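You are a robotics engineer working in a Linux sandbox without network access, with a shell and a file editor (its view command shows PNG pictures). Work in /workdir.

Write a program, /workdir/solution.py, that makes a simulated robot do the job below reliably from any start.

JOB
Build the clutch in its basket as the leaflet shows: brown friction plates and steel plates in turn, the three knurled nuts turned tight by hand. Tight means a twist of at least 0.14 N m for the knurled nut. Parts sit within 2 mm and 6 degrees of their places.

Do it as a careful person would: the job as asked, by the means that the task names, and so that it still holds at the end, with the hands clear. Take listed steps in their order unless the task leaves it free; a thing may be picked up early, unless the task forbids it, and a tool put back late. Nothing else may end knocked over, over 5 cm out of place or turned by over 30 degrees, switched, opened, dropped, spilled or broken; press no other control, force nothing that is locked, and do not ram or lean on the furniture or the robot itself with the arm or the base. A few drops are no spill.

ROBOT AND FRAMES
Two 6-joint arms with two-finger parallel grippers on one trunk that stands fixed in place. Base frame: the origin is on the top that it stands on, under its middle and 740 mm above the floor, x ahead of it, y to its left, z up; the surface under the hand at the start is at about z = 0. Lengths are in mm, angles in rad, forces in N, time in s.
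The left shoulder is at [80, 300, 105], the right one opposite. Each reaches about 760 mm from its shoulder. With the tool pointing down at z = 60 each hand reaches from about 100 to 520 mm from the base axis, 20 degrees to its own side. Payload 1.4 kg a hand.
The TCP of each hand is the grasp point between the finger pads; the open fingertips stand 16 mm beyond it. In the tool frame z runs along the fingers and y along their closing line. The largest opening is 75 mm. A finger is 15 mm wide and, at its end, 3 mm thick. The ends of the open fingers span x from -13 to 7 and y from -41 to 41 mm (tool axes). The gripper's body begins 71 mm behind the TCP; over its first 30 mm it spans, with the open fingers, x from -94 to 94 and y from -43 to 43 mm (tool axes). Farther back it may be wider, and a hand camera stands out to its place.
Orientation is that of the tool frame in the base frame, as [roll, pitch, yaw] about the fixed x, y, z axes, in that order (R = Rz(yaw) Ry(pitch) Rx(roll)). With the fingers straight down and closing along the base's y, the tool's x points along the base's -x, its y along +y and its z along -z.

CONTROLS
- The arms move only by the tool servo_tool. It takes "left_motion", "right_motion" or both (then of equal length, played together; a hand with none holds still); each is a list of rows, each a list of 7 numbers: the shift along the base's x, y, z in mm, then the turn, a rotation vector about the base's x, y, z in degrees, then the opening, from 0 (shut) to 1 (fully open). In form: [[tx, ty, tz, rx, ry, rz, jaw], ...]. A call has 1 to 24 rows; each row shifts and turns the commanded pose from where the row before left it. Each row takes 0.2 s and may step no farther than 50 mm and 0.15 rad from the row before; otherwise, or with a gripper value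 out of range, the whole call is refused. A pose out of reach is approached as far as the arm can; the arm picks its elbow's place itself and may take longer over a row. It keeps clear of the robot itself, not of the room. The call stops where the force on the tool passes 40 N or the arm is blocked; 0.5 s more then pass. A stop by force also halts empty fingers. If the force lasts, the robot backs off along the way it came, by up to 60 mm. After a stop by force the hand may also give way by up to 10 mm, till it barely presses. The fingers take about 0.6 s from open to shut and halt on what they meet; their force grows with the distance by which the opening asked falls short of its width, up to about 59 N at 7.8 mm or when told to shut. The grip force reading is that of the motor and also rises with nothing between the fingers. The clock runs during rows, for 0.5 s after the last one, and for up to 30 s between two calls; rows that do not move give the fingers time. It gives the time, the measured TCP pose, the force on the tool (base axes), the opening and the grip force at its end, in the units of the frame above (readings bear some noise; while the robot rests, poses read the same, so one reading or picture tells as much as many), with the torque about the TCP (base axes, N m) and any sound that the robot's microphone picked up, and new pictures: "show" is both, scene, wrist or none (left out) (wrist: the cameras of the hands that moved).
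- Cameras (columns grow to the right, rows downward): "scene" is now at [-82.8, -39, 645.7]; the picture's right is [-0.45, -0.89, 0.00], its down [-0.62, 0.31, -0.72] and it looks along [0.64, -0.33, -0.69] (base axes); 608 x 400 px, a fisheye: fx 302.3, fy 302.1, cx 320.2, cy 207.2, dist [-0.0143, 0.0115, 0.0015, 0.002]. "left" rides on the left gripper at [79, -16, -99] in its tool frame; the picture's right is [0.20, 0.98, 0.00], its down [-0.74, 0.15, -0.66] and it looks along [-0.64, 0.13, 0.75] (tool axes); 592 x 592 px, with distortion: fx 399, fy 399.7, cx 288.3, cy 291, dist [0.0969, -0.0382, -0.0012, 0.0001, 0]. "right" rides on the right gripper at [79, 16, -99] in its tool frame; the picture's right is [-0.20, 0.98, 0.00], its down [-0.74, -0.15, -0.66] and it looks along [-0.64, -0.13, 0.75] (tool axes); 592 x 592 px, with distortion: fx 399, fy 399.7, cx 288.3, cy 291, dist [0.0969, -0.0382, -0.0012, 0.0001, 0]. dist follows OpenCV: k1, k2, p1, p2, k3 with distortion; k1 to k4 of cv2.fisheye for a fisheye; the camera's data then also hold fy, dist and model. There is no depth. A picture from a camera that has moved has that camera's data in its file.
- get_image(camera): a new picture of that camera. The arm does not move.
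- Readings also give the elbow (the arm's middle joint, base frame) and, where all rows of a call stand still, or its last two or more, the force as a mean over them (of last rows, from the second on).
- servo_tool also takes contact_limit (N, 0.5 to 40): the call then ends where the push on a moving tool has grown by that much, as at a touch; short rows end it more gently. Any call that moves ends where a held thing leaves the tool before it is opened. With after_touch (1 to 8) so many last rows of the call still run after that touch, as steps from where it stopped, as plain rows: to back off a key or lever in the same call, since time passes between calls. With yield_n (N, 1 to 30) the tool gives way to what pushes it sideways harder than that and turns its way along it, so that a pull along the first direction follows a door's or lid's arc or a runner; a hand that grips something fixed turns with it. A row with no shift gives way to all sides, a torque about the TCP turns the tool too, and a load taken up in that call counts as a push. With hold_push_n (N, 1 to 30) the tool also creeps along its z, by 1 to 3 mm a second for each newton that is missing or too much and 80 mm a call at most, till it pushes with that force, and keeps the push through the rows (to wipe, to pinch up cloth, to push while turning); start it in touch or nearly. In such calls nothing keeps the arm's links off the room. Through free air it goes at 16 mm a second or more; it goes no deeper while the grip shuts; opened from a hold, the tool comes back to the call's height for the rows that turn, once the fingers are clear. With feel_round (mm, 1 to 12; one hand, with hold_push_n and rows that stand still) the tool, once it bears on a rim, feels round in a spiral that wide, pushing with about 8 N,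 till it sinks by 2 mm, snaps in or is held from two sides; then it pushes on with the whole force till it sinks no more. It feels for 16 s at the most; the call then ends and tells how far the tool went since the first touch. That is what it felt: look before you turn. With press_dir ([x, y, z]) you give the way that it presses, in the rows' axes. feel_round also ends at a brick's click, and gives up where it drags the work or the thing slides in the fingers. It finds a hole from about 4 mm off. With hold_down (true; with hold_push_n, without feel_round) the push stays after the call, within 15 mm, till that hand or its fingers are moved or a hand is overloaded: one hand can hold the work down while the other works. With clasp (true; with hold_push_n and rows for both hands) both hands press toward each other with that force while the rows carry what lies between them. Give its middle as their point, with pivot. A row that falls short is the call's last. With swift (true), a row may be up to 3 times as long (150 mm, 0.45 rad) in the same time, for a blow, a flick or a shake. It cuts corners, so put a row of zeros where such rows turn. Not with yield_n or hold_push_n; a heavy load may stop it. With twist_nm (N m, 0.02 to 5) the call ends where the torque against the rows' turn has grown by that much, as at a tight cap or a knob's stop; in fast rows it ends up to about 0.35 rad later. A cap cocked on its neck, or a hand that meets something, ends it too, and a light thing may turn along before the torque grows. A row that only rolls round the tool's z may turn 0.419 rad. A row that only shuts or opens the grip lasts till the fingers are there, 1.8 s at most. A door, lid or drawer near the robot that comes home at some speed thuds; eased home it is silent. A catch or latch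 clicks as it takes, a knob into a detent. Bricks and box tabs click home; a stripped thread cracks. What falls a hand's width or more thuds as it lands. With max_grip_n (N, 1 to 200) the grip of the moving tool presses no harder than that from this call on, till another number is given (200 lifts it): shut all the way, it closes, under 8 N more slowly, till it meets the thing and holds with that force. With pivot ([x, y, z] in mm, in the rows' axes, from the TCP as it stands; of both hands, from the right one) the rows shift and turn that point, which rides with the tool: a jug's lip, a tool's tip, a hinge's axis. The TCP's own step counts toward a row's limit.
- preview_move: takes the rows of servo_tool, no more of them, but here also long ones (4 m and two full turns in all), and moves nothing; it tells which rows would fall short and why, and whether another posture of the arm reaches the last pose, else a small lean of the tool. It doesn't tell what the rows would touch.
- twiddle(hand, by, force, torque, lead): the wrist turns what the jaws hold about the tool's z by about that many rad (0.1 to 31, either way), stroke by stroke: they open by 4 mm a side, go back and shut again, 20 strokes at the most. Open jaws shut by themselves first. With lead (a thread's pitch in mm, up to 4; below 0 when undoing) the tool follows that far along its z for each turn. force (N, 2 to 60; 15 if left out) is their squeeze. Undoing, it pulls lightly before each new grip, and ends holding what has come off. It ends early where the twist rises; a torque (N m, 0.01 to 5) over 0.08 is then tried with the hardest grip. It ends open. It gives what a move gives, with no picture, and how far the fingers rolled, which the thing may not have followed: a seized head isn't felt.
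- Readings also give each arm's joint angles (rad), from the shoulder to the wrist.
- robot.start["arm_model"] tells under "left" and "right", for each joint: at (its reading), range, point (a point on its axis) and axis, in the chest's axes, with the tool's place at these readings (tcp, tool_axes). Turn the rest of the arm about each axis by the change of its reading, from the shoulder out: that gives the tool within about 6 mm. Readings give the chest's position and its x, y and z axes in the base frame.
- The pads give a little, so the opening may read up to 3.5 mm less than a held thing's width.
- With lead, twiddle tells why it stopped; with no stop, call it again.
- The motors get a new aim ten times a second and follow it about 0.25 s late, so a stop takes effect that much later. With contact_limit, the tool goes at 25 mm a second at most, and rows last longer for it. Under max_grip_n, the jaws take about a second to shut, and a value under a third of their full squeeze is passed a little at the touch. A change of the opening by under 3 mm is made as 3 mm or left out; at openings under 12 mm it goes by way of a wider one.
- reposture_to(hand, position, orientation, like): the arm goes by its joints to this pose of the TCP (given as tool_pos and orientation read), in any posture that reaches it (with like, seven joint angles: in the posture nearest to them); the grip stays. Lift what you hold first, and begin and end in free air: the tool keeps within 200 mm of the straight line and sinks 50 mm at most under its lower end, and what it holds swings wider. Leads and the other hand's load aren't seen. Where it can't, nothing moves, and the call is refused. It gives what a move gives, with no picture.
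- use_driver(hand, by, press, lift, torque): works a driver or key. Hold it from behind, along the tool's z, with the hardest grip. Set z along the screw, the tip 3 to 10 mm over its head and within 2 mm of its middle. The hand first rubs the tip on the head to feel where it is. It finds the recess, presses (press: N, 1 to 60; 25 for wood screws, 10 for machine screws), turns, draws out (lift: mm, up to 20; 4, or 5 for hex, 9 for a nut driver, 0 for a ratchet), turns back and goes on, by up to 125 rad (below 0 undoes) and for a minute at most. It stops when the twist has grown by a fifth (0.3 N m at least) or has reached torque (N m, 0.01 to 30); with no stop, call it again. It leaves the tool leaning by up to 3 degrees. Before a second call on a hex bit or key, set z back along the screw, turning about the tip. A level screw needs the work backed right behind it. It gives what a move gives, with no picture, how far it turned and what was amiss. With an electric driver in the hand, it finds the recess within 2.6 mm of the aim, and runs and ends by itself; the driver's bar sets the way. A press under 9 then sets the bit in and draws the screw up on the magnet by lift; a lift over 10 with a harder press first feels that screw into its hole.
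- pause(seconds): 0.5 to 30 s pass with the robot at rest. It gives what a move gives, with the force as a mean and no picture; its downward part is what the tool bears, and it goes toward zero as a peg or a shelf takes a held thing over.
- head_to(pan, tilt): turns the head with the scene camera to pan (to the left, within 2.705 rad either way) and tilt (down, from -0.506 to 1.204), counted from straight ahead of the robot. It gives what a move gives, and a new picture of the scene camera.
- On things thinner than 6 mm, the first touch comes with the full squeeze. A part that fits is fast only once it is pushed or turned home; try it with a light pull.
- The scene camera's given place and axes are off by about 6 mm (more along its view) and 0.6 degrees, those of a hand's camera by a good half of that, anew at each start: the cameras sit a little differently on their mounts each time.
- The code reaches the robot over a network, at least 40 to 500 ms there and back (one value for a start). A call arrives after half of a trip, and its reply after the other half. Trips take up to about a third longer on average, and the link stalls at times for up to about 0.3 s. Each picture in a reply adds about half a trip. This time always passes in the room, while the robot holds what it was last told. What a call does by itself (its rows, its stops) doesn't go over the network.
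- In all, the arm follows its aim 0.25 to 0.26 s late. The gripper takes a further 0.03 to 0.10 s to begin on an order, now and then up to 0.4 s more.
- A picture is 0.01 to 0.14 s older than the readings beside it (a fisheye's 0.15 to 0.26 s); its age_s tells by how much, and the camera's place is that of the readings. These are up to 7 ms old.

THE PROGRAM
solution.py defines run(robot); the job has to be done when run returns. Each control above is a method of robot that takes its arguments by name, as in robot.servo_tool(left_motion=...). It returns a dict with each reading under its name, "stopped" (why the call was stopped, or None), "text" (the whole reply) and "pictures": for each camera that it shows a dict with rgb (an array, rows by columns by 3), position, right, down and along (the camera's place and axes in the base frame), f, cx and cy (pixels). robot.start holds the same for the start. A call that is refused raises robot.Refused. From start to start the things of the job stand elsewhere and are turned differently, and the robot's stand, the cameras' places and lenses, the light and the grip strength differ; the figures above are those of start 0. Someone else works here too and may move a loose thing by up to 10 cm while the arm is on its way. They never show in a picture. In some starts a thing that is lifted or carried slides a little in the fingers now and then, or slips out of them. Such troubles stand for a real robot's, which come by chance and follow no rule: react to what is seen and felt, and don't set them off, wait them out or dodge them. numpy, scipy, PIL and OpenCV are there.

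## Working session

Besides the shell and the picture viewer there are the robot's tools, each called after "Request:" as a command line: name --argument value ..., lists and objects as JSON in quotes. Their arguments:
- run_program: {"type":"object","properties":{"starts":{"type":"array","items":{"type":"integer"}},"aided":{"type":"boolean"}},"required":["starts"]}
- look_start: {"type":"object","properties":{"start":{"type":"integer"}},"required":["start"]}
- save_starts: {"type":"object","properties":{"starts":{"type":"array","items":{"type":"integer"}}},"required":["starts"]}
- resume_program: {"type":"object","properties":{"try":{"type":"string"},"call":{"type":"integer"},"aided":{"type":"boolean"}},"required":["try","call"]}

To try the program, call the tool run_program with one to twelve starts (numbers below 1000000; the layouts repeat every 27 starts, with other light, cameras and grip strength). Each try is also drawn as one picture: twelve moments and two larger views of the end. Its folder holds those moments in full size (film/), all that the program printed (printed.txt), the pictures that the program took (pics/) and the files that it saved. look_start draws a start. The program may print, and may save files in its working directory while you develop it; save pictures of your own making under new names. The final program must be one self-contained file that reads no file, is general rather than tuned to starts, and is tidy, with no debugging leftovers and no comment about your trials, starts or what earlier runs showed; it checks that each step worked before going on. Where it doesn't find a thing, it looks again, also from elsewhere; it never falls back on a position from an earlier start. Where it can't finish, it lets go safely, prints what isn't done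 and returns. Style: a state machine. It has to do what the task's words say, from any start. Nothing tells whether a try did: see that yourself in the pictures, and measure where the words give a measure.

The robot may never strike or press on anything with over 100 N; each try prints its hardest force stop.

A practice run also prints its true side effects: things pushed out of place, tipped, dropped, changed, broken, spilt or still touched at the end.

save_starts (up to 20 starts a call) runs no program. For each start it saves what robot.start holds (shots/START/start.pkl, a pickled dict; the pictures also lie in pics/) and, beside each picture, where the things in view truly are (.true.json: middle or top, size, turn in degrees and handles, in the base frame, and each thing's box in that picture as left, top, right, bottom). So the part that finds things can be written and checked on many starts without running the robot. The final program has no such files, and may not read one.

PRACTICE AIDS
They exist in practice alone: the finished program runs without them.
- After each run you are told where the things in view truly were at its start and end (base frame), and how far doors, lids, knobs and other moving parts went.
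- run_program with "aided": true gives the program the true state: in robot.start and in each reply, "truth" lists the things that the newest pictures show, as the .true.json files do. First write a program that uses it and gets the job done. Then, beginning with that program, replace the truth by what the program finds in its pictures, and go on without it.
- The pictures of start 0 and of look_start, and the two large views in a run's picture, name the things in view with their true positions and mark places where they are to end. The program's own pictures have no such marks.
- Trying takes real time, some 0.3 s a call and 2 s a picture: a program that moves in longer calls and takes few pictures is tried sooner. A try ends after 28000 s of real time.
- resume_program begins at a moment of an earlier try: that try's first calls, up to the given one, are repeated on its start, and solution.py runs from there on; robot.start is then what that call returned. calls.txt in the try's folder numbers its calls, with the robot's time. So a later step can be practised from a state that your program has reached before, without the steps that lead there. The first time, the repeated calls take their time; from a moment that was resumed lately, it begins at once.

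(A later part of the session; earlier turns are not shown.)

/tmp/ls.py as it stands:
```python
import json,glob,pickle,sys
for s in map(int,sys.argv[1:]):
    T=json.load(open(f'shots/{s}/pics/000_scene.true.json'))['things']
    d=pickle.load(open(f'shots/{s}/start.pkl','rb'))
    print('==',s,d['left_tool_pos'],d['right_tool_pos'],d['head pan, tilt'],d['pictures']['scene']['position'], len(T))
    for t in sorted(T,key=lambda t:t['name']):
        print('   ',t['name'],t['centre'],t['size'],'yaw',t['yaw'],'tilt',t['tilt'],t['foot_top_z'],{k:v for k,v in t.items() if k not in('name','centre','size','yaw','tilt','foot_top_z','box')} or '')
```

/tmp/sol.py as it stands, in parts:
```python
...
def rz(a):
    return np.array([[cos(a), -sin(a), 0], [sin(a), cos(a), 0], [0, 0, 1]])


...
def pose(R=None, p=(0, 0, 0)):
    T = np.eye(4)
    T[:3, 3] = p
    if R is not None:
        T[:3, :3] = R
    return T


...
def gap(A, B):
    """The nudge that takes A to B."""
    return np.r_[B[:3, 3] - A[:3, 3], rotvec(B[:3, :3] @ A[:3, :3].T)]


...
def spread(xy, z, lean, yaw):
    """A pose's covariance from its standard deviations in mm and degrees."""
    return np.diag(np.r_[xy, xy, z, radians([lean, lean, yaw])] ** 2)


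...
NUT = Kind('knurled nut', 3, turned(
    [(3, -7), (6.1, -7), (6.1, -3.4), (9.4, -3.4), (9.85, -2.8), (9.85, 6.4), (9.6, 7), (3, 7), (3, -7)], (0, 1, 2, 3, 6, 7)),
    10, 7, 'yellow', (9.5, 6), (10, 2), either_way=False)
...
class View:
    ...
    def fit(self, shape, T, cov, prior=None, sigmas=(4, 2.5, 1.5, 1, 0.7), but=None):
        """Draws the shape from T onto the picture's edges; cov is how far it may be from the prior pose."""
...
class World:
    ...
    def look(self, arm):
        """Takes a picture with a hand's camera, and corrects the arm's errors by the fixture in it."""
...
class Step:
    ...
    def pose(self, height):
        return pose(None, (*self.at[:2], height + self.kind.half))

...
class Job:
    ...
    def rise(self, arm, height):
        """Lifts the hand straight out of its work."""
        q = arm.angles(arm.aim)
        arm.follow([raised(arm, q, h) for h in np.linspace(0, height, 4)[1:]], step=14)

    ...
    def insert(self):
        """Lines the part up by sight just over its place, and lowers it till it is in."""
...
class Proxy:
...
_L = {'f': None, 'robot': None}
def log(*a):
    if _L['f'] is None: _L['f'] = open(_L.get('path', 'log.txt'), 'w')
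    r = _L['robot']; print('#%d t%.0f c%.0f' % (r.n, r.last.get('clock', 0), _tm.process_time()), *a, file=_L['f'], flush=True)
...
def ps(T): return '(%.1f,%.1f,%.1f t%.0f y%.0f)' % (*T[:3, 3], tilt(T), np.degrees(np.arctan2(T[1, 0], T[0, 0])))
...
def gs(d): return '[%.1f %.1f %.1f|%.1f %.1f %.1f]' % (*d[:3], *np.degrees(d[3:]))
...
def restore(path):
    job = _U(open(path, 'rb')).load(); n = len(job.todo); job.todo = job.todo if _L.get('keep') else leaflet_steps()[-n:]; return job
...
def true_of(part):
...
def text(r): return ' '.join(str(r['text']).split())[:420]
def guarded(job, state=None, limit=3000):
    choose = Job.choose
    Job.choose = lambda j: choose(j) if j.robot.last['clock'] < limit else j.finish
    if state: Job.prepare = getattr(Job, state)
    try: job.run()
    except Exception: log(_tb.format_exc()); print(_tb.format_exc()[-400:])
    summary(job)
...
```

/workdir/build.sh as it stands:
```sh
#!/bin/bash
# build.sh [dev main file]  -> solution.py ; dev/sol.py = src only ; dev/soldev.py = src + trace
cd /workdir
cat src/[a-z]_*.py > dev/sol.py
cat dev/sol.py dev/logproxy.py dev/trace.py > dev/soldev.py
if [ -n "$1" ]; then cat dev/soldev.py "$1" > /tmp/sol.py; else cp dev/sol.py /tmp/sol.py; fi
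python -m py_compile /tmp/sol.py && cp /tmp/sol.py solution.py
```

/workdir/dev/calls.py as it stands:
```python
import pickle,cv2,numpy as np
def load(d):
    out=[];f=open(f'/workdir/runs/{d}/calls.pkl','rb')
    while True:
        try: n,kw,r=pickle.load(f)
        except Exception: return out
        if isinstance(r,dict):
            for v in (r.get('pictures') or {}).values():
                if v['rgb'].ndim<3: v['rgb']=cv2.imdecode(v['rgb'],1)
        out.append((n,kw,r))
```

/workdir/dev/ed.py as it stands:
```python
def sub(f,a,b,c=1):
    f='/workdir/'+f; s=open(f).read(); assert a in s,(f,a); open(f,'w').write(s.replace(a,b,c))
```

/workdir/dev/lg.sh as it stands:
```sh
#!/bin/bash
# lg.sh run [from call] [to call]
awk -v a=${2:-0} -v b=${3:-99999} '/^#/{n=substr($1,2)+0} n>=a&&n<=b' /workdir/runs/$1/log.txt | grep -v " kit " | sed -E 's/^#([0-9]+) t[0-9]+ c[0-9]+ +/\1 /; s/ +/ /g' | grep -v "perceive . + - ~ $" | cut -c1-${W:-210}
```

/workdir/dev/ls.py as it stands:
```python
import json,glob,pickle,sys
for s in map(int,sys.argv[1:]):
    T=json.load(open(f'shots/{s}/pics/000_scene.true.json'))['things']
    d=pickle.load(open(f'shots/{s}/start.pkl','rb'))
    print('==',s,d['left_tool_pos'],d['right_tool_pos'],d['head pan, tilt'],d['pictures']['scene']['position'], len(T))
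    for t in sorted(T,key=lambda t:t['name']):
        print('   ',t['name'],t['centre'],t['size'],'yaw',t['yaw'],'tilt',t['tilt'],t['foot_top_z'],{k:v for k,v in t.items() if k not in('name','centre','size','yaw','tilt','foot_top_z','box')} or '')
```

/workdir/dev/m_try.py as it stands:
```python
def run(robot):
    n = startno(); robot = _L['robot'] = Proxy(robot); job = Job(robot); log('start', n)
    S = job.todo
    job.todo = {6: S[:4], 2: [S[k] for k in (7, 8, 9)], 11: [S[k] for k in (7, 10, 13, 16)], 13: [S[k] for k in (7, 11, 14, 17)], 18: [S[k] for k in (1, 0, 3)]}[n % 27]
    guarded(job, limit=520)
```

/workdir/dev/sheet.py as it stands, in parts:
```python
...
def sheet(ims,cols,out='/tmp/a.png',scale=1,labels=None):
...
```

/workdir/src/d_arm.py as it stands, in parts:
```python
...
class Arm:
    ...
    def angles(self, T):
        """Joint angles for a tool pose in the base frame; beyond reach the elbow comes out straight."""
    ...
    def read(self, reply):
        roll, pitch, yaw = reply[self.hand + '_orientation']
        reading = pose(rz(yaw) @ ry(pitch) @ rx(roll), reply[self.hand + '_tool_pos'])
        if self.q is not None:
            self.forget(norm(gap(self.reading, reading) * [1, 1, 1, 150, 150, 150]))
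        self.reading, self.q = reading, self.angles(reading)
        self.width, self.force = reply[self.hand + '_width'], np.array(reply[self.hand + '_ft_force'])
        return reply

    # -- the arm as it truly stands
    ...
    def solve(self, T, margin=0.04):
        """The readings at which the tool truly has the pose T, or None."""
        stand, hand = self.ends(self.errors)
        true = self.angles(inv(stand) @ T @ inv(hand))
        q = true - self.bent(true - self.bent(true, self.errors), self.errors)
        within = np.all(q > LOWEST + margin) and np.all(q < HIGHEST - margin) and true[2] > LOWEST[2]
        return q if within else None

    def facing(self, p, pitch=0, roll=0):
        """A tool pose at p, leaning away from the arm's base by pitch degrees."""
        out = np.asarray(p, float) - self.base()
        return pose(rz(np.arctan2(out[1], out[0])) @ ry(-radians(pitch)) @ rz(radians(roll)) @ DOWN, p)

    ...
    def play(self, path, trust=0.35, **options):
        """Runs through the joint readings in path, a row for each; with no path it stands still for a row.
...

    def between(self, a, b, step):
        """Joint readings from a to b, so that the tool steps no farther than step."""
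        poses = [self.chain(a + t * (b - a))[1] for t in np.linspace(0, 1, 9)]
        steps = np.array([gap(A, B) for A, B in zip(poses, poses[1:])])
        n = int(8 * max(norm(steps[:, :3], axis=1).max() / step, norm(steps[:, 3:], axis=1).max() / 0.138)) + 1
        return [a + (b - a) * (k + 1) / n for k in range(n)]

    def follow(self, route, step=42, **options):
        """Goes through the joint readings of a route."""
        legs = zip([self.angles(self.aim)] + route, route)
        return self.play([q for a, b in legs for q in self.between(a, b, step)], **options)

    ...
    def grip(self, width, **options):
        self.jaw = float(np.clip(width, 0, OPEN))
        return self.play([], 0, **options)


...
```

```bash
cd /workdir && W=520 dev/lg.sh 014_start13 30 | cut -c1-520 | awk '/CALL/{print;next}{print substr($0,1,200)}'
```

```text
31 grip 0 -> 30.8 tool (22.2,-264.7,36.9 t173 y-170)
33 weigh True 0.59 [0.3 0.2 -0.8|-0.1 0.1 0.2] part (21.2,-263.3,60.3 t6 y9) w30.8 F [-0.3 0.2 -2.6] TRUE(21.0,-263.0,60.0 t6 y-80 z[43.0, 77.0])
33 == carry 
34 == insert 
35 weigh True 0.57 [-0.7 -0.2 0.4|-0.1 0.1 -0.7] part (2.3,2.6,122.6 t0 y1) w30.8 F [ 0.7 0.9 -0.2] TRUE(1.0,3.0,123.0 t0 y-89 z[113.0, 133.0])
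37 weigh True 0.57 [0.0 -0.0 -0.1|0.0 0.1 -0.2] part (-0.6,0.3,113.3 t0 y0) w30.8 F [ 0. 0.3 -2. ] TRUE(-2.0,1.0,114.0 t0 y-90 z[103.0, 124.0])
39 weigh True 0.63 [0.7 0.2 -0.4|0.1 -0.2 0.3] part (-0.6,0.0,65.8 t1 y-0) w30.8 F [-0.1 0.8 -0.8] TRUE(-1.0,0.0,66.0 t0 y-90 z[56.0, 76.0])
40 grip 40 -> 40.9 tool (0.3,0.3,81.2 t179 y180)
41 == check 
42 seated PP 0.65 n444 (-0.4,-0.1,64.1 t0 y-1) off [-0.4 -0.1 -3.3|0.1 -0.1 -0.6] TRUE(-1.0,0.0,65.0 t0 y-90 z[55.0, 75.0])
42 == choose todo3
42 == inspect spr(114.8,5.8,15.5 t0 y0)s1.5TRUE(115.0,6.0,14.0 t0 y-64 z[0.0, 28.0]) 
42 plan spr(114.8,5.8,15.5 t0 y0)s1.5 r cost 0.0 slant 0 w17 held [ 0.5 0. 19. ] q [0.44 0.58 1.43 1.09 1.58 0.06] -> seat (-13.2,22.9,77.5 t0 y40)
44 perceive r + - ~ spr(163.6,63.7,14.9 t1 y-0)s1.1
44 == grasp spr(114.1,5.6,16.6 t0 y0)s2.2TRUE(115.0,6.0,14.0 t0 y-64 z[0.0, 28.0]) 
46 grip 0 -> 15.4 tool (114.6,5.5,36.1 t180 y-155)
48 weigh True 0.58 [2.1 0.9 -0.1|3.0 -7.9 0.3] part (111.8,4.5,56.8 t9 y25) w15.4 F [-0.8 -0.6 -0.9] TRUE(115.0,5.0,54.0 t1 y-64 z[40.0, 68.0])
48 == carry 
49 == insert 
50 weigh True 0.57 [0.1 0.1 -0.1|0.1 -0.0 0.0] part (-13.6,21.8,129.5 t12 y25) w15.4 F [-1.3 -0.6 -1.1] TRUE(-10.0,23.0,126.0 t6 y-62 z[111.0, 141.0])
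52 weigh True 0.58 [0.7 0.3 -3.3|0.1 -0.8 -0.0] part (-12.1,23.3,123.1 t1 y25) w15.4 F [-1.2 -0.6 0.1] TRUE(-9.0,24.0,116.0 t8 y-63 z[100.0, 131.0])
54 weigh True 0.58 [0.8 0.4 -1.0|-0.0 -0.7 0.1] part (-17.0,22.1,86.7 t1 y25) w15.4 F [0.9 1. 5.7] TRUE(-13.0,23.0,78.0 t6 y-63 z[63.0, 93.0])
57 weigh True 0.57 [0.1 0.0 -0.2|-0.2 -0.1 -0.1] part (-13.8,24.2,118.4 t0 y25) w15.4 F [-0.2 0.6 0.2] TRUE(-10.0,25.0,109.0 t7 y-63 z[94.0, 125.0])
59 weigh True 0.57 [-0.7 -0.0 0.4|0.2 -2.2 0.1] part (-16.9,22.2,83.9 t1 y25) w15.4 F [2.7 2.4 7.9] TRUE(-13.0,23.0,76.0 t5 y-63 z[61.0, 91.0])
62 weigh True 0.54 [0.3 0.1 -0.6|0.1 -0.2 0.0] part (-13.6,23.8,118.0 t1 y25) w15.4 F [-0.5 0. 0.4] TRUE(-10.0,24.0,109.0 t5 y-63 z[94.0, 124.0])
64 weigh True 0.56 [-0.1 0.0 0.1|-0.0 -2.2 -0.1] part (-17.0,22.2,84.7 t2 y25) w15.4 F [1.8 1.7 7. ] TRUE(-13.0,23.0,76.0 t5 y-63 z[61.0, 91.0])
67 weigh True 0.59 [-3.7 -1.2 5.1|-2.2 5.9 -0.5] part (-10.3,23.8,109.6 t6 y25) w15.4 F [-5.3 -2.4 -1.9] TRUE(-9.0,24.0,106.0 t6 y-62 z[91.0, 121.0])
69 weigh True 0.58 [2.3 0.7 -2.8|1.6 -4.0 0.3] part (-15.7,22.5,81.8 t4 y25) w15.4 F [1.3 1.7 4.1] TRUE(-12.0,23.0,75.0 t1 y-62 z[61.0, 89.0])
72 weigh True 0.53 [0.8 0.2 -1.6|-0.3 -0.3 -0.1] part (-12.8,23.8,121.1 t1 y25) w15.4 F [-0.6 -0.1 0.8] TRUE(-9.0,25.0,113.0 t4 y-62 z[98.0, 127.0])
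74 weigh True 0.56 [-0.0 0.1 0.3|0.6 -1.3 0.1] part (-16.3,22.5,83.6 t1 y25) w15.4 F [2.3 2.2 6.5] TRUE(-13.0,23.0,76.0 t5 y-62 z[61.0, 90.0])
75 !! TROUBLE the spring does not go into its place
75 == recover 
77 weigh True 0.63 [-3.0 -1.0 3.9|-2.1 4.8 -0.5] part (-12.5,22.6,107.6 t6 y25) w15.4 F [1. 0.8 0.1] TRUE(-11.0,23.0,104.0 t6 y-62 z[89.0, 119.0])
77 == carry 
78 == put_down 
79 weigh True 0.64 [4.6 -1.1 3.4|2.7 43.5 -0.3] part (-183.4,164.3,55.0 t43 y85) w15.4 F [-0.9 -1.6 0. ] TRUE(-183.0,164.0,55.0 t42 y9 z[38.0, 72.0])
81 grip 26 -> 26.5 tool (-188.4,164.5,34.4 t144 y-97)
83 perceive r + - ~ spr(-189.4,174.7,15.3 t0 y85)s2.6
83 == choose todo3
83 == inspect spr(-189.4,174.7,15.3 t0 y85)s2.6TRUE(-189.0,176.0,14.0 t0 y11 z[0.0, 28.0]) 
83 plan spr(-189.4,174.7,15.3 t0 y85)s2.6 r cost 0.0 slant 0 w17 held [ 0.5 0. 19. ] q [1.48 0.4 1.68 0.99 1.57 0.05] -> seat (-13.2,22.9,77.5 t0 y40)
85 == grasp spr(-189.3,174.7,16.9 t0 y85)s2.3TRUE(-189.0,176.0,14.0 t0 y11 z[0.0, 28.0]) 
87 grip 0 -> 15.4 tool (-189.0,175.6,34.0 t180 y-95)
89 weigh True 0.64 [0.3 0.4 0.5|0.1 -0.6 -0.1] part (-189.7,174.6,58.0 t0 y85) w15.4 F [-0.6 0.4 -1.5] TRUE(-189.0,176.0,56.0 t1 y11 z[42.0, 70.0])
89 == carry 
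90 == insert 
91 weigh True 0.56 [2.5 0.7 -2.0|2.4 -7.7 0.3] part (-16.0,23.2,130.6 t9 y40) w15.4 F [ 1.3 0.1 -0.3] TRUE(-13.0,24.0,127.0 t0 y-34 z[113.0, 141.0])
91 == carry 
92 == insert 
93 weigh True 0.58 [-2.1 -0.6 1.4|-2.3 7.5 -0.3] part (-11.9,25.0,125.0 t3 y70) w15.4 F [1.8 0.7 1.1] TRUE(-11.0,26.0,123.0 t3 y-5 z[109.0, 138.0])
93 == carry 
94 == insert 
95 weigh True 0.56 [2.2 0.6 -1.5|2.3 -7.4 0.3] part (-15.9,21.9,129.6 t8 y40) w15.4 F [-1.6 -0.3 -1.1] TRUE(-13.0,23.0,126.0 t1 y-34 z[112.0, 140.0])
95 == carry 
96 == insert 
97 weigh True 0.59 [-2.2 -0.6 1.5|-2.2 7.5 -0.3] part (-12.1,24.5,125.5 t3 y70) w15.4 F [1.7 0.5 1.3] TRUE(-11.0,25.0,124.0 t3 y-5 z[109.0, 138.0])
97 == carry 
98 == insert 
99 weigh True 0.56 [2.1 0.6 -1.3|2.2 -7.4 0.3] part (-16.0,22.4,129.3 t8 y40) w15.4 F [-0.3 1.6 -1.1] TRUE(-13.0,23.0,126.0 t1 y-34 z[112.0, 140.0])
99 == carry 
100 == insert 
101 weigh True 0.58 [-2.0 -0.5 1.2|-2.2 7.3 -0.3] part (-11.6,24.7,126.0 t4 y70) w15.4 F [0.8 0.6 0.1] TRUE(-11.0,26.0,124.0 t3 y-5 z[109.0, 139.0])
101 == carry 
102 == insert 
103 weigh True 0.61 [-0.5 -0.2 0.8|-0.1 0.4 -0.1] part (-12.3,23.1,126.1 t0 y40) w15.4 F [-0.4 0.9 -0.2] TRUE(-12.0,23.0,125.0 t1 y-34 z[111.0, 139.0])
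105 weigh True 0.56 [2.6 0.7 -2.0|2.2 -7.7 0.3] part (-15.1,21.9,121.3 t8 y40) w15.4 F [1.7 1.3 0.3] TRUE(-12.0,23.0,118.0 t1 y-34 z[104.0, 132.0])
107 weigh True 0.55 [2.0 0.6 -4.3|0.5 0.5 -0.0] part (-16.5,21.3,90.5 t1 y40) w15.4 F [0.9 1.2 6.8] TRUE(-13.0,23.0,82.0 t8 y-35 z[67.0, 98.0])
110 weigh True 0.55 [0.4 0.1 -0.8|0.1 -0.3 -0.1] part (-13.7,22.8,118.5 t1 y40) w15.4 F [-0.3 0.3 0.5] TRUE(-9.0,25.0,109.0 t7 y-34 z[94.0, 125.0])
112 weigh True 0.54 [-0.4 -0.0 0.4|0.1 -0.8 -0.1] part (-16.9,21.1,88.3 t1 y40) w15.4 F [0.1 1. 7.3] TRUE(-13.0,23.0,80.0 t7 y-35 z[64.0, 95.0])
115 weigh True 0.55 [0.0 0.0 -0.1|0.0 -0.3 0.0] part (-13.5,23.2,116.0 t0 y40) w15.4 F [ 0.8 -0.4 1.1] TRUE(-9.0,25.0,107.0 t7 y-35 z[92.0, 122.0])
117 weigh True 0.56 [-0.2 0.0 -0.3|-0.0 -1.3 0.0] part (-16.9,21.1,86.1 t1 y40) w15.4 F [0. 0.2 6.5] TRUE(-13.0,23.0,77.0 t6 y-36 z[62.0, 92.0])
120 weigh True 0.56 [0.2 0.1 -0.3|0.0 -0.4 0.0] part (-13.7,23.1,115.7 t0 y40) w15.4 F [-1.4 0. 1.2] TRUE(-9.0,25.0,106.0 t7 y-36 z[91.0, 121.0])
122 weigh True 0.52 [-0.4 0.0 -0.0|0.4 -3.6 0.0] part (-16.8,21.2,85.2 t3 y40) w15.4 F [3.1 2.9 8.9] TRUE(-13.0,23.0,76.0 t5 y-38 z[61.0, 91.0])
123 !! TROUBLE the right arm cannot reach that far
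123 == recover 
125 weigh True 0.61 [-4.4 -1.4 6.0|-2.5 5.6 -0.6] part (-12.0,22.9,108.3 t6 y40) w15.4 F [ 0. -0.4 -0.1] TRUE(-11.0,24.0,106.0 t6 y-37 z[91.0, 120.0])
125 == carry 
126 == insert 
127 weigh True 0.62 [-0.6 -0.1 0.9|0.1 0.5 -0.2] part (-9.4,24.9,124.0 t12 y55) w15.4 F [0.2 0.6 0.7] TRUE(-8.0,26.0,122.0 t12 y-24 z[106.0, 138.0])
129 weigh True 0.64 [-0.3 -0.1 0.4|-0.2 0.3 -0.1] part (-9.0,25.1,118.0 t1 y55) w15.4 F [-0.5 0.3 -0.1] TRUE(-8.0,26.0,117.0 t2 y-23 z[102.0, 131.0])
131 weigh True 0.68 [-0.4 0.1 -0.6|-0.2 -4.8 -0.1] part (-13.3,22.2,78.1 t5 y55) w15.4 F [1.4 1. 1.8] TRUE(-13.0,23.0,76.0 t5 y-22 z[62.0, 91.0])
132 grip 26 -> 26.5 tool (-10.5,25.3,92.1 t172 y-126)
133 == check 
134 seated spr 0.72 n183 (-13.1,23.0,77.9 t0 y55) off [0.1 0.1 0.4|0.0 -0.2 -0.0] TRUE(-12.0,24.0,75.0 t0 y-22 z[61.0, 89.0])
134 == choose todo2
134 == inspect ret(135.0,114.6,21.9 t2 y0)s1.8TRUE(135.0,165.0,22.0 t0 y-90 z[20.0, 24.0]) 
134 plan ret(135.0,114.6,21.9 t2 y0)s1.8 r cost 0.3 slant 0 w20 held [ 0.5 0. 11.5] q [0.66 0.93 0.82 1.34 1.62 0.07] -> seat (-13.2,22.9,93.5 t0 y40)
136 perceive r + - ~ spr(160.7,63.2,15.6 t0 y-0)s2.2
136 == grasp ret(134.8,115.1,22.1 t1 y-0)s2.4TRUE(135.0,115.0,22.0 t0 y-90 z[20.0, 24.0]) 
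139 grip 0 -> 18.9 tool (135.2,115.3,32.0 t179 y-143)
141 weigh True 0.57 [0.3 -0.2 -0.8|2.7 -0.8 0.0] part (139.5,117.3,68.3 t7 y37) w18.9 F [2.9 2.2 0.6] TRUE(139.0,118.0,68.0 t6 y-90 z[65.0, 72.0])
141 == carry 
142 == insert 
143 weigh True 0.59 [-1.0 0.1 1.1|-2.7 3.8 0.1] part (-10.1,22.2,116.7 t4 y39) w18.9 F [0.9 0.3 0.2] TRUE(-11.0,22.0,117.0 t3 y-88 z[114.0, 120.0])
145 weigh True 0.61 [-0.9 0.1 1.1|-0.4 -0.6 0.0] part (-12.3,24.1,106.7 t1 y40) w18.9 F [ 1. -0.1 1.1] TRUE(-14.0,23.0,108.0 t3 y-87 z[105.0, 111.0])
147 weigh True 0.63 [0.0 0.0 0.0|-0.5 0.0 0.0] part (-12.0,23.6,93.3 t1 y40) w18.9 F [-0.3 -1. 0.4] TRUE(-13.0,23.0,95.0 t3 y-87 z[92.0, 97.0])
148 grip 29 -> 28.8 tool (-13.6,22.2,103.9 t177 y-140)
149 == check 
150 seated ret 0.68 n105 (-13.1,23.0,91.8 t4 y40) off [0.2 0.1 -1.7|-1.5 3.3 -0.0] TRUE(-13.0,23.0,91.0 t0 y-87 z[89.0, 93.0])
150 == choose todo1
150 == inspect nut(170.7,-148.1,6.9 t1 y-0)s0.9TRUE(178.0,3.0,7.0 t0 y-121 z[0.0, 14.0]) 
152 plan nut(170.2,-147.1,6.4 t2 y-0)s2.1 r cost 8.1 slant 8 w20 held [ 1.36 0. 14.27] q [-0. 0.5 1.59 0.82 1.57 0.05] -> seat (-13.2,22.9,106.5 t0 y40)
154 == grasp nut(170.3,-148.4,6.0 t3 y-0)s2.2TRUE(171.0,-148.0,7.0 t0 y-177 z[0.0, 14.0]) 
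157 grip 0 -> 18.6 tool (168.1,-147.8,19.3 t169 y-180)
159 weigh True 0.65 [1.9 0.5 -2.0|-0.1 5.7 0.0] part (168.2,-148.4,47.6 t4 y-0) w18.6 F [ 0.1 -0.2 -0.9] TRUE(172.6,-146.0,47.0 t1 y-175 z[40.0, 54.0])
159 == carry 
160 == insert 
161 weigh True 0.65 [-0.0 0.0 0.1|-0.3 0.0 0.1] part (-13.3,23.6,121.9 t0 y40) w18.6 F [ 0.5 -0.5 1.6] TRUE(177.9,6.1,7.0 t0 y-120 z[0.0, 14.0])
163 weigh True 0.63 [-0.1 -0.0 0.0|-0.0 -0.2 0.0] part (-12.7,22.8,111.2 t0 y40) w18.6 F [0.4 0.2 0.2] TRUE(177.9,6.1,7.0 t0 y-120 z[0.0, 14.0])
165 weigh True 0.63 [0.1 0.0 -0.0|-0.1 2.6 0.0] part (-14.2,22.4,107.5 t2 y40) w18.6 F [1.6 1.5 4. ] TRUE(177.9,6.1,7.0 t0 y-120 z[0.0, 14.0])
165 == tighten 
166 CALL twiddle {'hand': 'right', 'by': 20, 'force': 15, 'torque': 0.2, 'lead': 1.0} clock: 368.6 left_tool_pos: [25.3, 563.1, 188.3] left_orientation: [3.14, 0.14, -1.445] left_ft_force: [0.1, 0.0, -0.7] left_mean force: [-0.1, 0.02, -0.12] left_moment: [-0.01, 0.0, 0.0] left_width: 75.0 left_grip_force: 0.0 left_joint angles: [-1.7, 0.044, 0.0, 1.511, 1.447, 1.571, -0.003] left_elbow: [55.9, 331.0, 368.9] right_tool_pos: [278.0, -125.5, 117.1] right_orientation: [2.93, -0.166, 1.614] right_ft_force
167 grip 29 -> 28.5 tool (-12.8,20.3,111.8 t167 y95)
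168 == check 
169 seated nut 0.70 n100 (-12.5,22.2,104.3 t0 y40) off [0.8 -0.7 6.8|0.3 0.2 -0.0] TRUE(-13.4,22.8,106.0 t0 y127 z[99.0, 113.0])
169 == choose todo0
169 == finish 
170 parts S(30.4,-164.1,12.7 t0 y20)s1.2 PP(-0.4,-0.1,64.1 t0 y-1)s2.2 spr(-13.1,23.0,77.9 t0 y55)s2.5 spr(160.7,63.2,15.6 t0 y-0)s2.2 nut(178.4,2.6,6.7 t2 y-0)s1.3 nut(-12.5,22.2,104.3 t0 y40)s2.5 F(
```

```bash
cd /workdir && cat > /tmp/t6.py <<'E'
import sys; sys.path.insert(0,'/workdir/dev')
from calls import load; from sheet import sheet; import numpy as np
c=load(sys.argv[1])
for i,(n,k,r) in enumerate(c):
    if n=='twiddle': print(i,k,{a:b for a,b in r.items() if not a.startswith(('left','chest','truth','text','head'))})
ims=[];lab=[]
for i in map(int,sys.argv[2:]):
    p=list(c[i][2]['pictures'].values())[0]['rgb'];ims.append(p[::-1,::-1][250:450,190:410]);lab.append(i)
if ims: sheet(ims,5,scale=1.7,labels=lab)
E
python /tmp/t6.py 014_start13 44 48 50 54 89 91 131 134 141 147 150 159 163 165 169; W=190 dev/lg.sh 014_start11 8 34 | head -30; python /tmp/ls.py 11 | cut -c1-90 | awk '!s[$1$2]++'
```

```text
166 {'hand': 'right', 'by': 20, 'force': 15, 'torque': 0.2, 'lead': 1.0} {'stopped': 'the grip shut on nothing', 'clock': 368.6, 'right_tool_pos': [278.0, -125.5, 117.1], 'right_orientation': [2.93, -0.166, 1.614], 'right_ft_force': [-3.4, -3.0, -3.0], 'right_mean force': [-0.37, -0.73, 0.06], 'right_moment': [0.05, 0.17, 0.01], 'right_width': 20.9, 'right_grip_force': 10.5, 'right_joint angles': [0.504, -0.3, 0.0, 2.173, 1.005, 1.518, 2.054], 'right_elbow': [9.0, -328.0, 357.0], 'fingers rolled': 1.745, 'strokes': 2, 'pictures': {}}
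9 perceive r + PP(9.0,-270.0,19.7 t0 y3)s1.4 S(29.9,-165.0,13.6 t0 y20)s1.4 spr(113.3,-29.3,13.6 t1 y-0)s1.1 nut(150.2,-38.7,6.9 t1 y-0)s1.0 - ~ 
11 perceive r + S(30.1,165.0,12.9 t0 y12)s1.4 F(30.1,305.3,13.5 t0 y42)s0.7 nut(109.0,21.1,6.6 t1 y-0)s1.4 ret(134.2,114.7,22.0 t0 y-0)s1.3 ret(134.1,164.4,22.0 t1 y0)s1.3 ret(134.1,214.3,21
13 perceive r + spr(-16.0,415.2,13.2 t0 y0)s1.5 - ~ 
15 perceive r + nut(253.1,-223.4,6.6 t1 y-0)s1.2 pin(89.0,-346.0,10.6 t16 y120)s1.6 - ~ 
17 perceive r + S(-109.9,-305.0,13.2 t1 y4)s1.2 - ~ 
19 perceive r + F(-165.7,61.1,3.0 t0 y-1)s1.0 F(-109.7,-164.6,13.0 t0 y54)s1.1 bear(-131.3,-61.9,4.7 t1 y-0)s1.4 - ~ 
21 perceive r + F(-109.3,307.2,11.9 t0 y49)s1.0 - ~ 
23 perceive r + spr(229.7,328.0,12.6 t0 y-0)s1.4 - ~ 
25 perceive r + - ~ F(-109.9,305.1,13.5 t0 y48)s1.4
29 perceive r + - pin(89.0,-346.0,10.6 t16 y120)s1.6 ~ 
29 == choose todo4
29 == inspect PP(9.5,-270.2,19.2 t1 y4)s1.2TRUE(9.0,-270.0,20.0 t0 y-87 z[10.0, 30.0]) 
29 plan PP(9.5,-270.2,19.2 t1 y4)s1.2 r cost 0.6 slant 0 w31 held [ 0.5 0. 16. ] q [-0.22 0.08 2.1 0.9 1.6 -0.38] -> seat (0.0,0.0,67.5 t0 y0)
31 perceive r + ret(17.6,-214.7,9.4 t67 y62)s1.5 - ~ 
31 == choose todo4
31 == inspect ret(17.6,-214.7,9.4 t67 y62)s1.5TRUE none 
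31 plan ret(17.6,-214.7,9.4 t67 y62)s1.5 None
33 perceive r + pin(86.4,-343.6,10.2 t26 y125)s1.6 - ~ 
33 plan ret(17.6,-214.7,9.4 t67 y62)s1.5 None
33 == make_room ret(17.6,-214.7,9.4 t67 y62)s1.5TRUE none 
33 plan ret(17.6,-214.7,9.4 t67 y62)s1.5 None
33 plan ret(17.6,-214.7,9.4 t67 y62)s1.5 None
33 !! TROUBLE there is no way to take the spring retainer
33 == recover 
34 == choose todo4
34 == inspect ret(17.6,-214.7,9.4 t67 y62)s1.5TRUE none 
34 plan ret(17.6,-214.7,9.4 t67 y62)s1.5 None
== 11 [396.9, 297.4, 111.4] [398.8, -297.3, 119.0] [0.143, 0.785] [-75.4  12.2 644. ] 16
    clutch spring [519.0, 227.0, 14.0] [17.0, 17.0, 28.0] yaw 23.0 tilt 0 [0.0, 28.0] 
    friction plate [125.0, -38.0, 2.0] [115.0, 107.0, 3.0] yaw -91.0 tilt 0 [0.0, 3.0] 
    knurled nut [440.0, -139.0, 7.0] [20.0, 20.0, 14.0] yaw 74.0 tilt 0 [0.0, 14.0] 
    lifter pin [384.0, -449.0, 7.0] [15.0, 15.0, 20.0] yaw -90.0 tilt 90 [-1.0, 16.0] 
    pressure plate [299.0, -370.0, 20.0] [102.0, 102.0, 20.0] yaw -87.0 tilt 0 [10.0, 30.0
    release bearing [159.0, -162.0, 5.0] [26.0, 26.0, 10.0] yaw -21.0 tilt 0 [0.0, 10.0] 
    steel clutch plate [180.0, -405.0, 13.0] [102.0, 102.0, 2.0] yaw -86.0 tilt 0 [12.0, 1
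```

View /tmp/a.png

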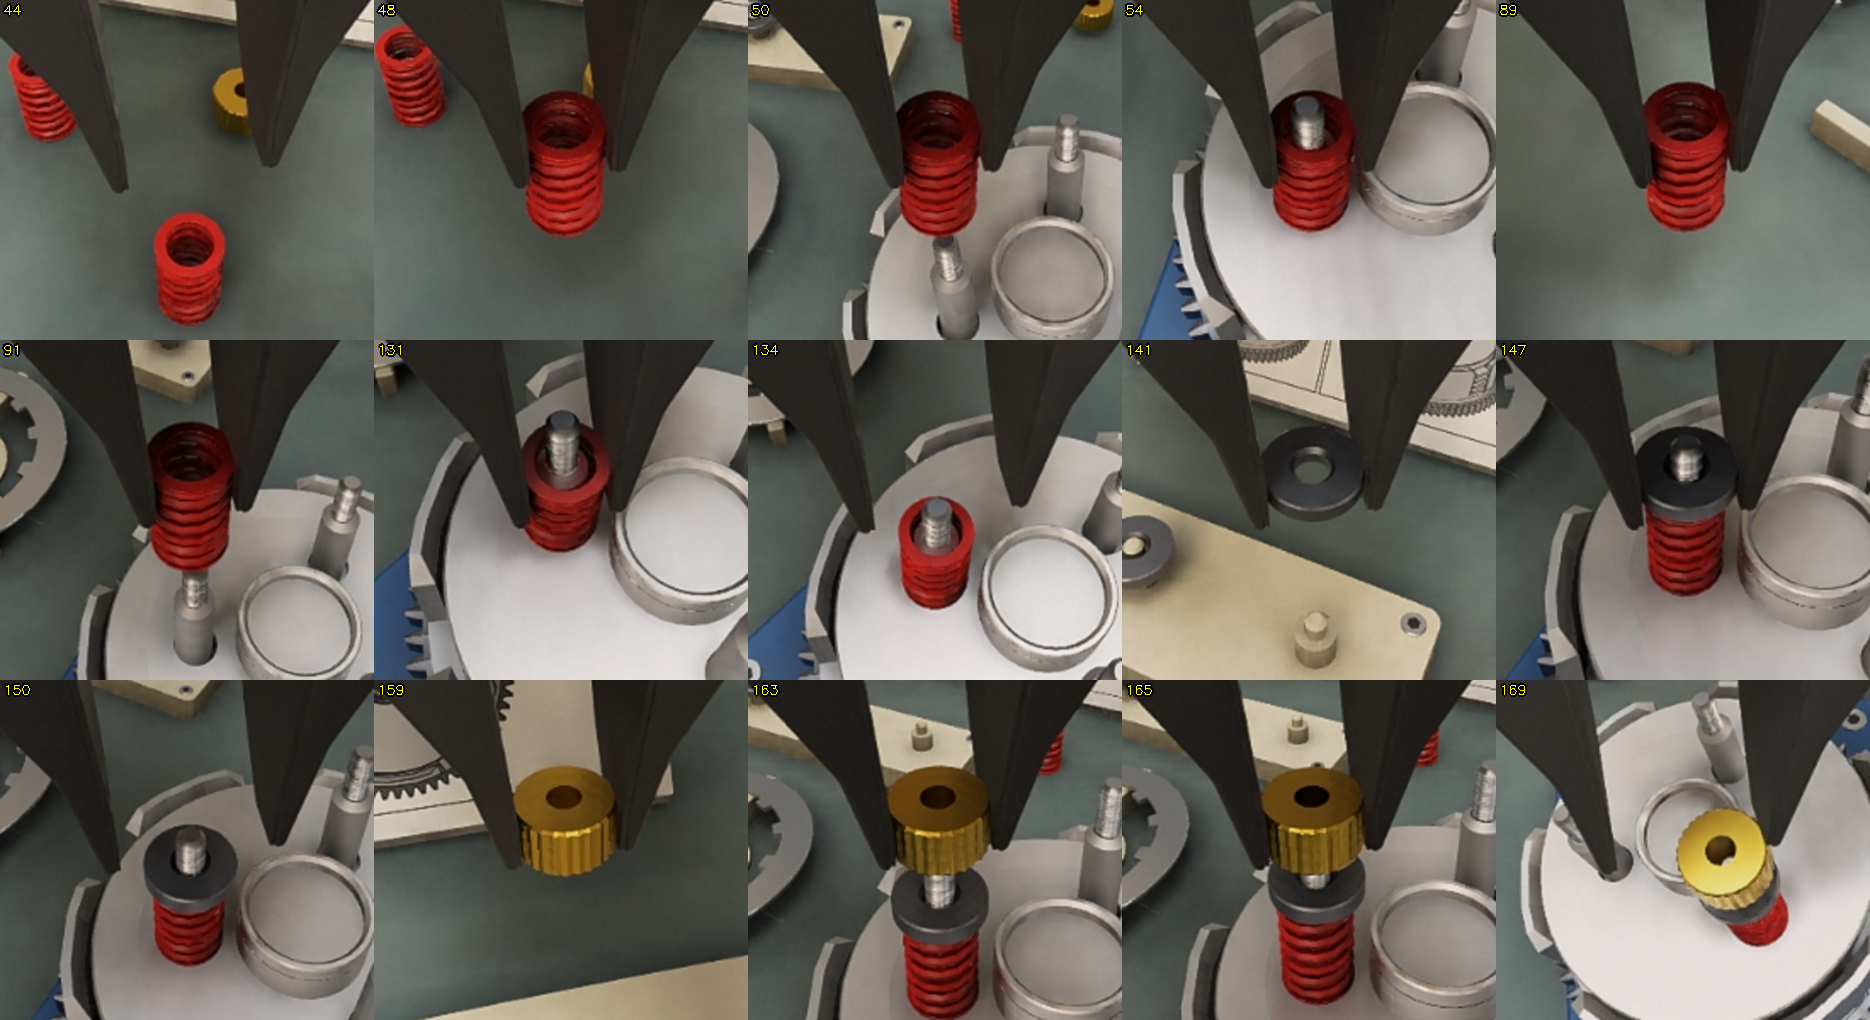

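```bash
cd /workdir
python - <<'E'
import sys; sys.path.insert(0,'dev')
from ed import sub
sub('src/d_arm.py',"def between(self, a, b, step):","def between(self, a, b, step, turn=0.138):")
sub('src/d_arm.py','so that the tool steps no farther than step."""','so that the tool steps no farther than step (mm) and turn (rad)."""')
sub('src/d_arm.py',".max() / 0.138))",".max() / turn))")
sub('src/d_arm.py',"""reply[self.hand + '_ft_force'])
""","""reply[self.hand + '_ft_force'])
        self.twist = -reading[:3, 2] @ reply[self.hand + '_moment']
""")
E
cat > dev/m_nut.py <<'E'
def run(robot):
    robot = _L['robot'] = Proxy(robot); _L['keep'] = True
    job = restore('/workdir/runs/014_start13/snap/0165_tighten.pkl'); w, arm, part, step = job.world, job.arm, job.part, job.todo[0]
    _L['K'] = inv(pose(None, (290, -150, 0)))
    try: nut(job, w, arm, part, step)
    except Exception: log(_tb.format_exc()); print(_tb.format_exc()[-400:])
def nut(job, w, arm, part, step):
    def rep(tag, r, goal):
        log(tag, r['stopped'], 'err', gs(gap(goal, arm.tool())), 'tw %.2f' % arm.twist, 'F', arm.force, 'w%.1f' % arm.width, 'g', r['right_grip_force'], 'q6 %.2f' % arm.q[5], r.get('sound', ''), [k for k in r if not k.startswith(('left', 'right', 'chest', 'truth', 'text', 'head', 'clock', 'pictures', 'stopped'))])
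    at = pose(None, (*step.at[:2], 0))
    def turned(T, a): return at @ pose(rz(-a), (0, 0, -a / 2 / pi)) @ inv(at) @ T
    def arc(T, da):
        out = []
        for k in range(1, 60):
            q = arm.solve(turned(T, k * da), 0.05)
            if q is None: break
            out.append(q)
        return out
    T = arm.tool(arm.angles(arm.aim)); path = arc(T, 0.12)
    r = arm.play(path, 0, twist_nm=0.2); rep('first', r, turned(T, .12 * len(path)))
    arm.grip(36); w.load = None
    z = part.p[2] - .5
    def tool(roll, z): return arm.facing((*step.at[:2], z + 7 - 8 + 16), 0, roll)
    def see():
        nonlocal z
        v = w.look(arm); f = v.fit(NUT.shape, pose(None, (*step.at[:2], z)), spread(.3, 2, .5, 1), but=part); z = f.T[2, 3]; part.T = f.T
        log('see', '%.2f' % f.score, ps(f.T), true_of(part))
    rolls = [a for a in range(-120, 121, 4) if arm.solve(tool(a, z), .06) is not None]; log(rolls)
    hi, lo = max(rolls), min(rolls)
    job.rise(arm, 10); arm.follow([arm.solve(tool(lo, z + 6), -.01), arm.solve(tool(lo, z))]); see()
    tight = 0
    for k in range(24):
        n = int(radians(hi - lo) / .3) + 1
        r = arm.play([arm.solve(tool(a, z)) for a in np.linspace(lo, hi, n + 1)[1:]] if k == 0 or not cut else [arm.solve(tool(a, z)) for a in np.linspace(cur, hi, n + 1)[1:]], swift=True); rep('back', r, tool(hi, z))
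        if k % 3 == 2 or tight: see()
        r = arm.grip(0, max_grip_n=12 if not tight else 12 + 6 * tight); rep('shut', r, tool(hi, z))
        if tight: ang = np.linspace(hi, hi - 40, 21)[1:]
        else: ang = np.linspace(hi, lo, n + 1)[1:]
        r = arm.play([arm.solve(tool(a, z - (hi - a) / 360)) for a in ang], 0, swift=not tight, twist_nm=0.1 if not tight else .1 + .1 * tight); cut = True
        cur = hi - np.degrees(-gap(tool(hi, z), arm.tool())[5]) % 360 if r['stopped'] else ang[-1]
        z -= (hi - cur) / 360; rep('turn %d' % (hi - cur), r, tool(cur, z))
        if r['stopped'] or tight:
            tight += 1; log(text(r)[-100:], r['text'][-300:])
        r = arm.grip(36)
        if tight > 3: break
    see(); job.rise(arm, 30); see()
E
./build.sh dev/m_nut.py
```

```text
(no output)
```

Request:
resume_program --try "014_start13" --call 165 --aided true

```text
start 13: the program ran to its end; ended at 489 s after 62 calls; force stops 0; side effects: none; picture: runs/015_start13/film.png
truly, at the start (base frame, mm): friction plate middle [121.0, -113.0, 2.0], turned -120.0 degrees; steel clutch plate middle [180.0, -455.0, 13.0], turned -86.0 degrees; friction plate middle [180.0, -315.0, 14.0], turned -96.0 degrees; steel clutch plate middle [320.0, 15.0, 13.0], turned -78.0 degrees; friction plate middle [180.0, 155.0, 14.0], turned -102.0 degrees; steel clutch plate middle [320.0, -314.0, 13.0], turned -70.0 degrees; friction plate middle [320.0, 155.0, 14.0], turned -108.0 degrees; pressure plate middle [313.0, -414.0, 22.0], turned -80.0 degrees; release bearing middle [303.0, -556.0, 5.0], turned 106.0 degrees; lifter pin middle [412.0, -203.0, 10.0], turned -166.0 degrees; clutch spring middle [405.0, -144.0, 14.0], turned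 -64.0 degrees; clutch spring middle [452.0, -87.0, 14.0], turned -70.0 degrees; clutch spring middle [484.0, 124.0, 14.0], turned 139.0 degrees; knurled nut middle [468.0, -147.0, 7.0], turned -121.0 degrees; knurled nut middle [461.0, -298.0, 7.0], turned -177.0 degrees; knurled nut middle [465.0, -422.0, 7.0], turned 140.0 degrees
truly, at the end (base frame, mm): friction plate middle [121.0, -113.0, 2.0], turned -120.0 degrees; steel clutch plate middle [180.0, -455.0, 13.0], turned -86.0 degrees; friction plate middle [180.0, -315.0, 14.0], turned -96.0 degrees; steel clutch plate middle [320.0, 15.0, 13.0], turned -78.0 degrees; friction plate middle [180.0, 155.0, 14.0], turned -102.0 degrees; steel clutch plate middle [320.0, -314.0, 13.0], turned -70.0 degrees; friction plate middle [320.0, 155.0, 14.0], turned -108.0 degrees; pressure plate middle [291.0, -150.0, 65.0], turned -92.0 degrees; clutch spring middle [278.0, -126.0, 75.0], turned -30.0 degrees; spring retainer middle [425.0, 65.0, 22.0], turned -90.0 degrees; spring retainer middle [425.0, 15.0, 22.0], turned -90.0 degrees; clutch spring middle [484.0, 124.0, 14.0], turned 139.0 degrees; spring retainer middle [278.0, -127.0, 91.0], turned -104.0 degrees; knurled nut middle [277.0, -127.0, 100.0], turned 112.0 degrees; knurled nut middle [465.0, -422.0, 7.0], turned 140.0 degrees; clutch basket middle [290.0, -150.0, 55.0], turned -92.0 degrees
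```

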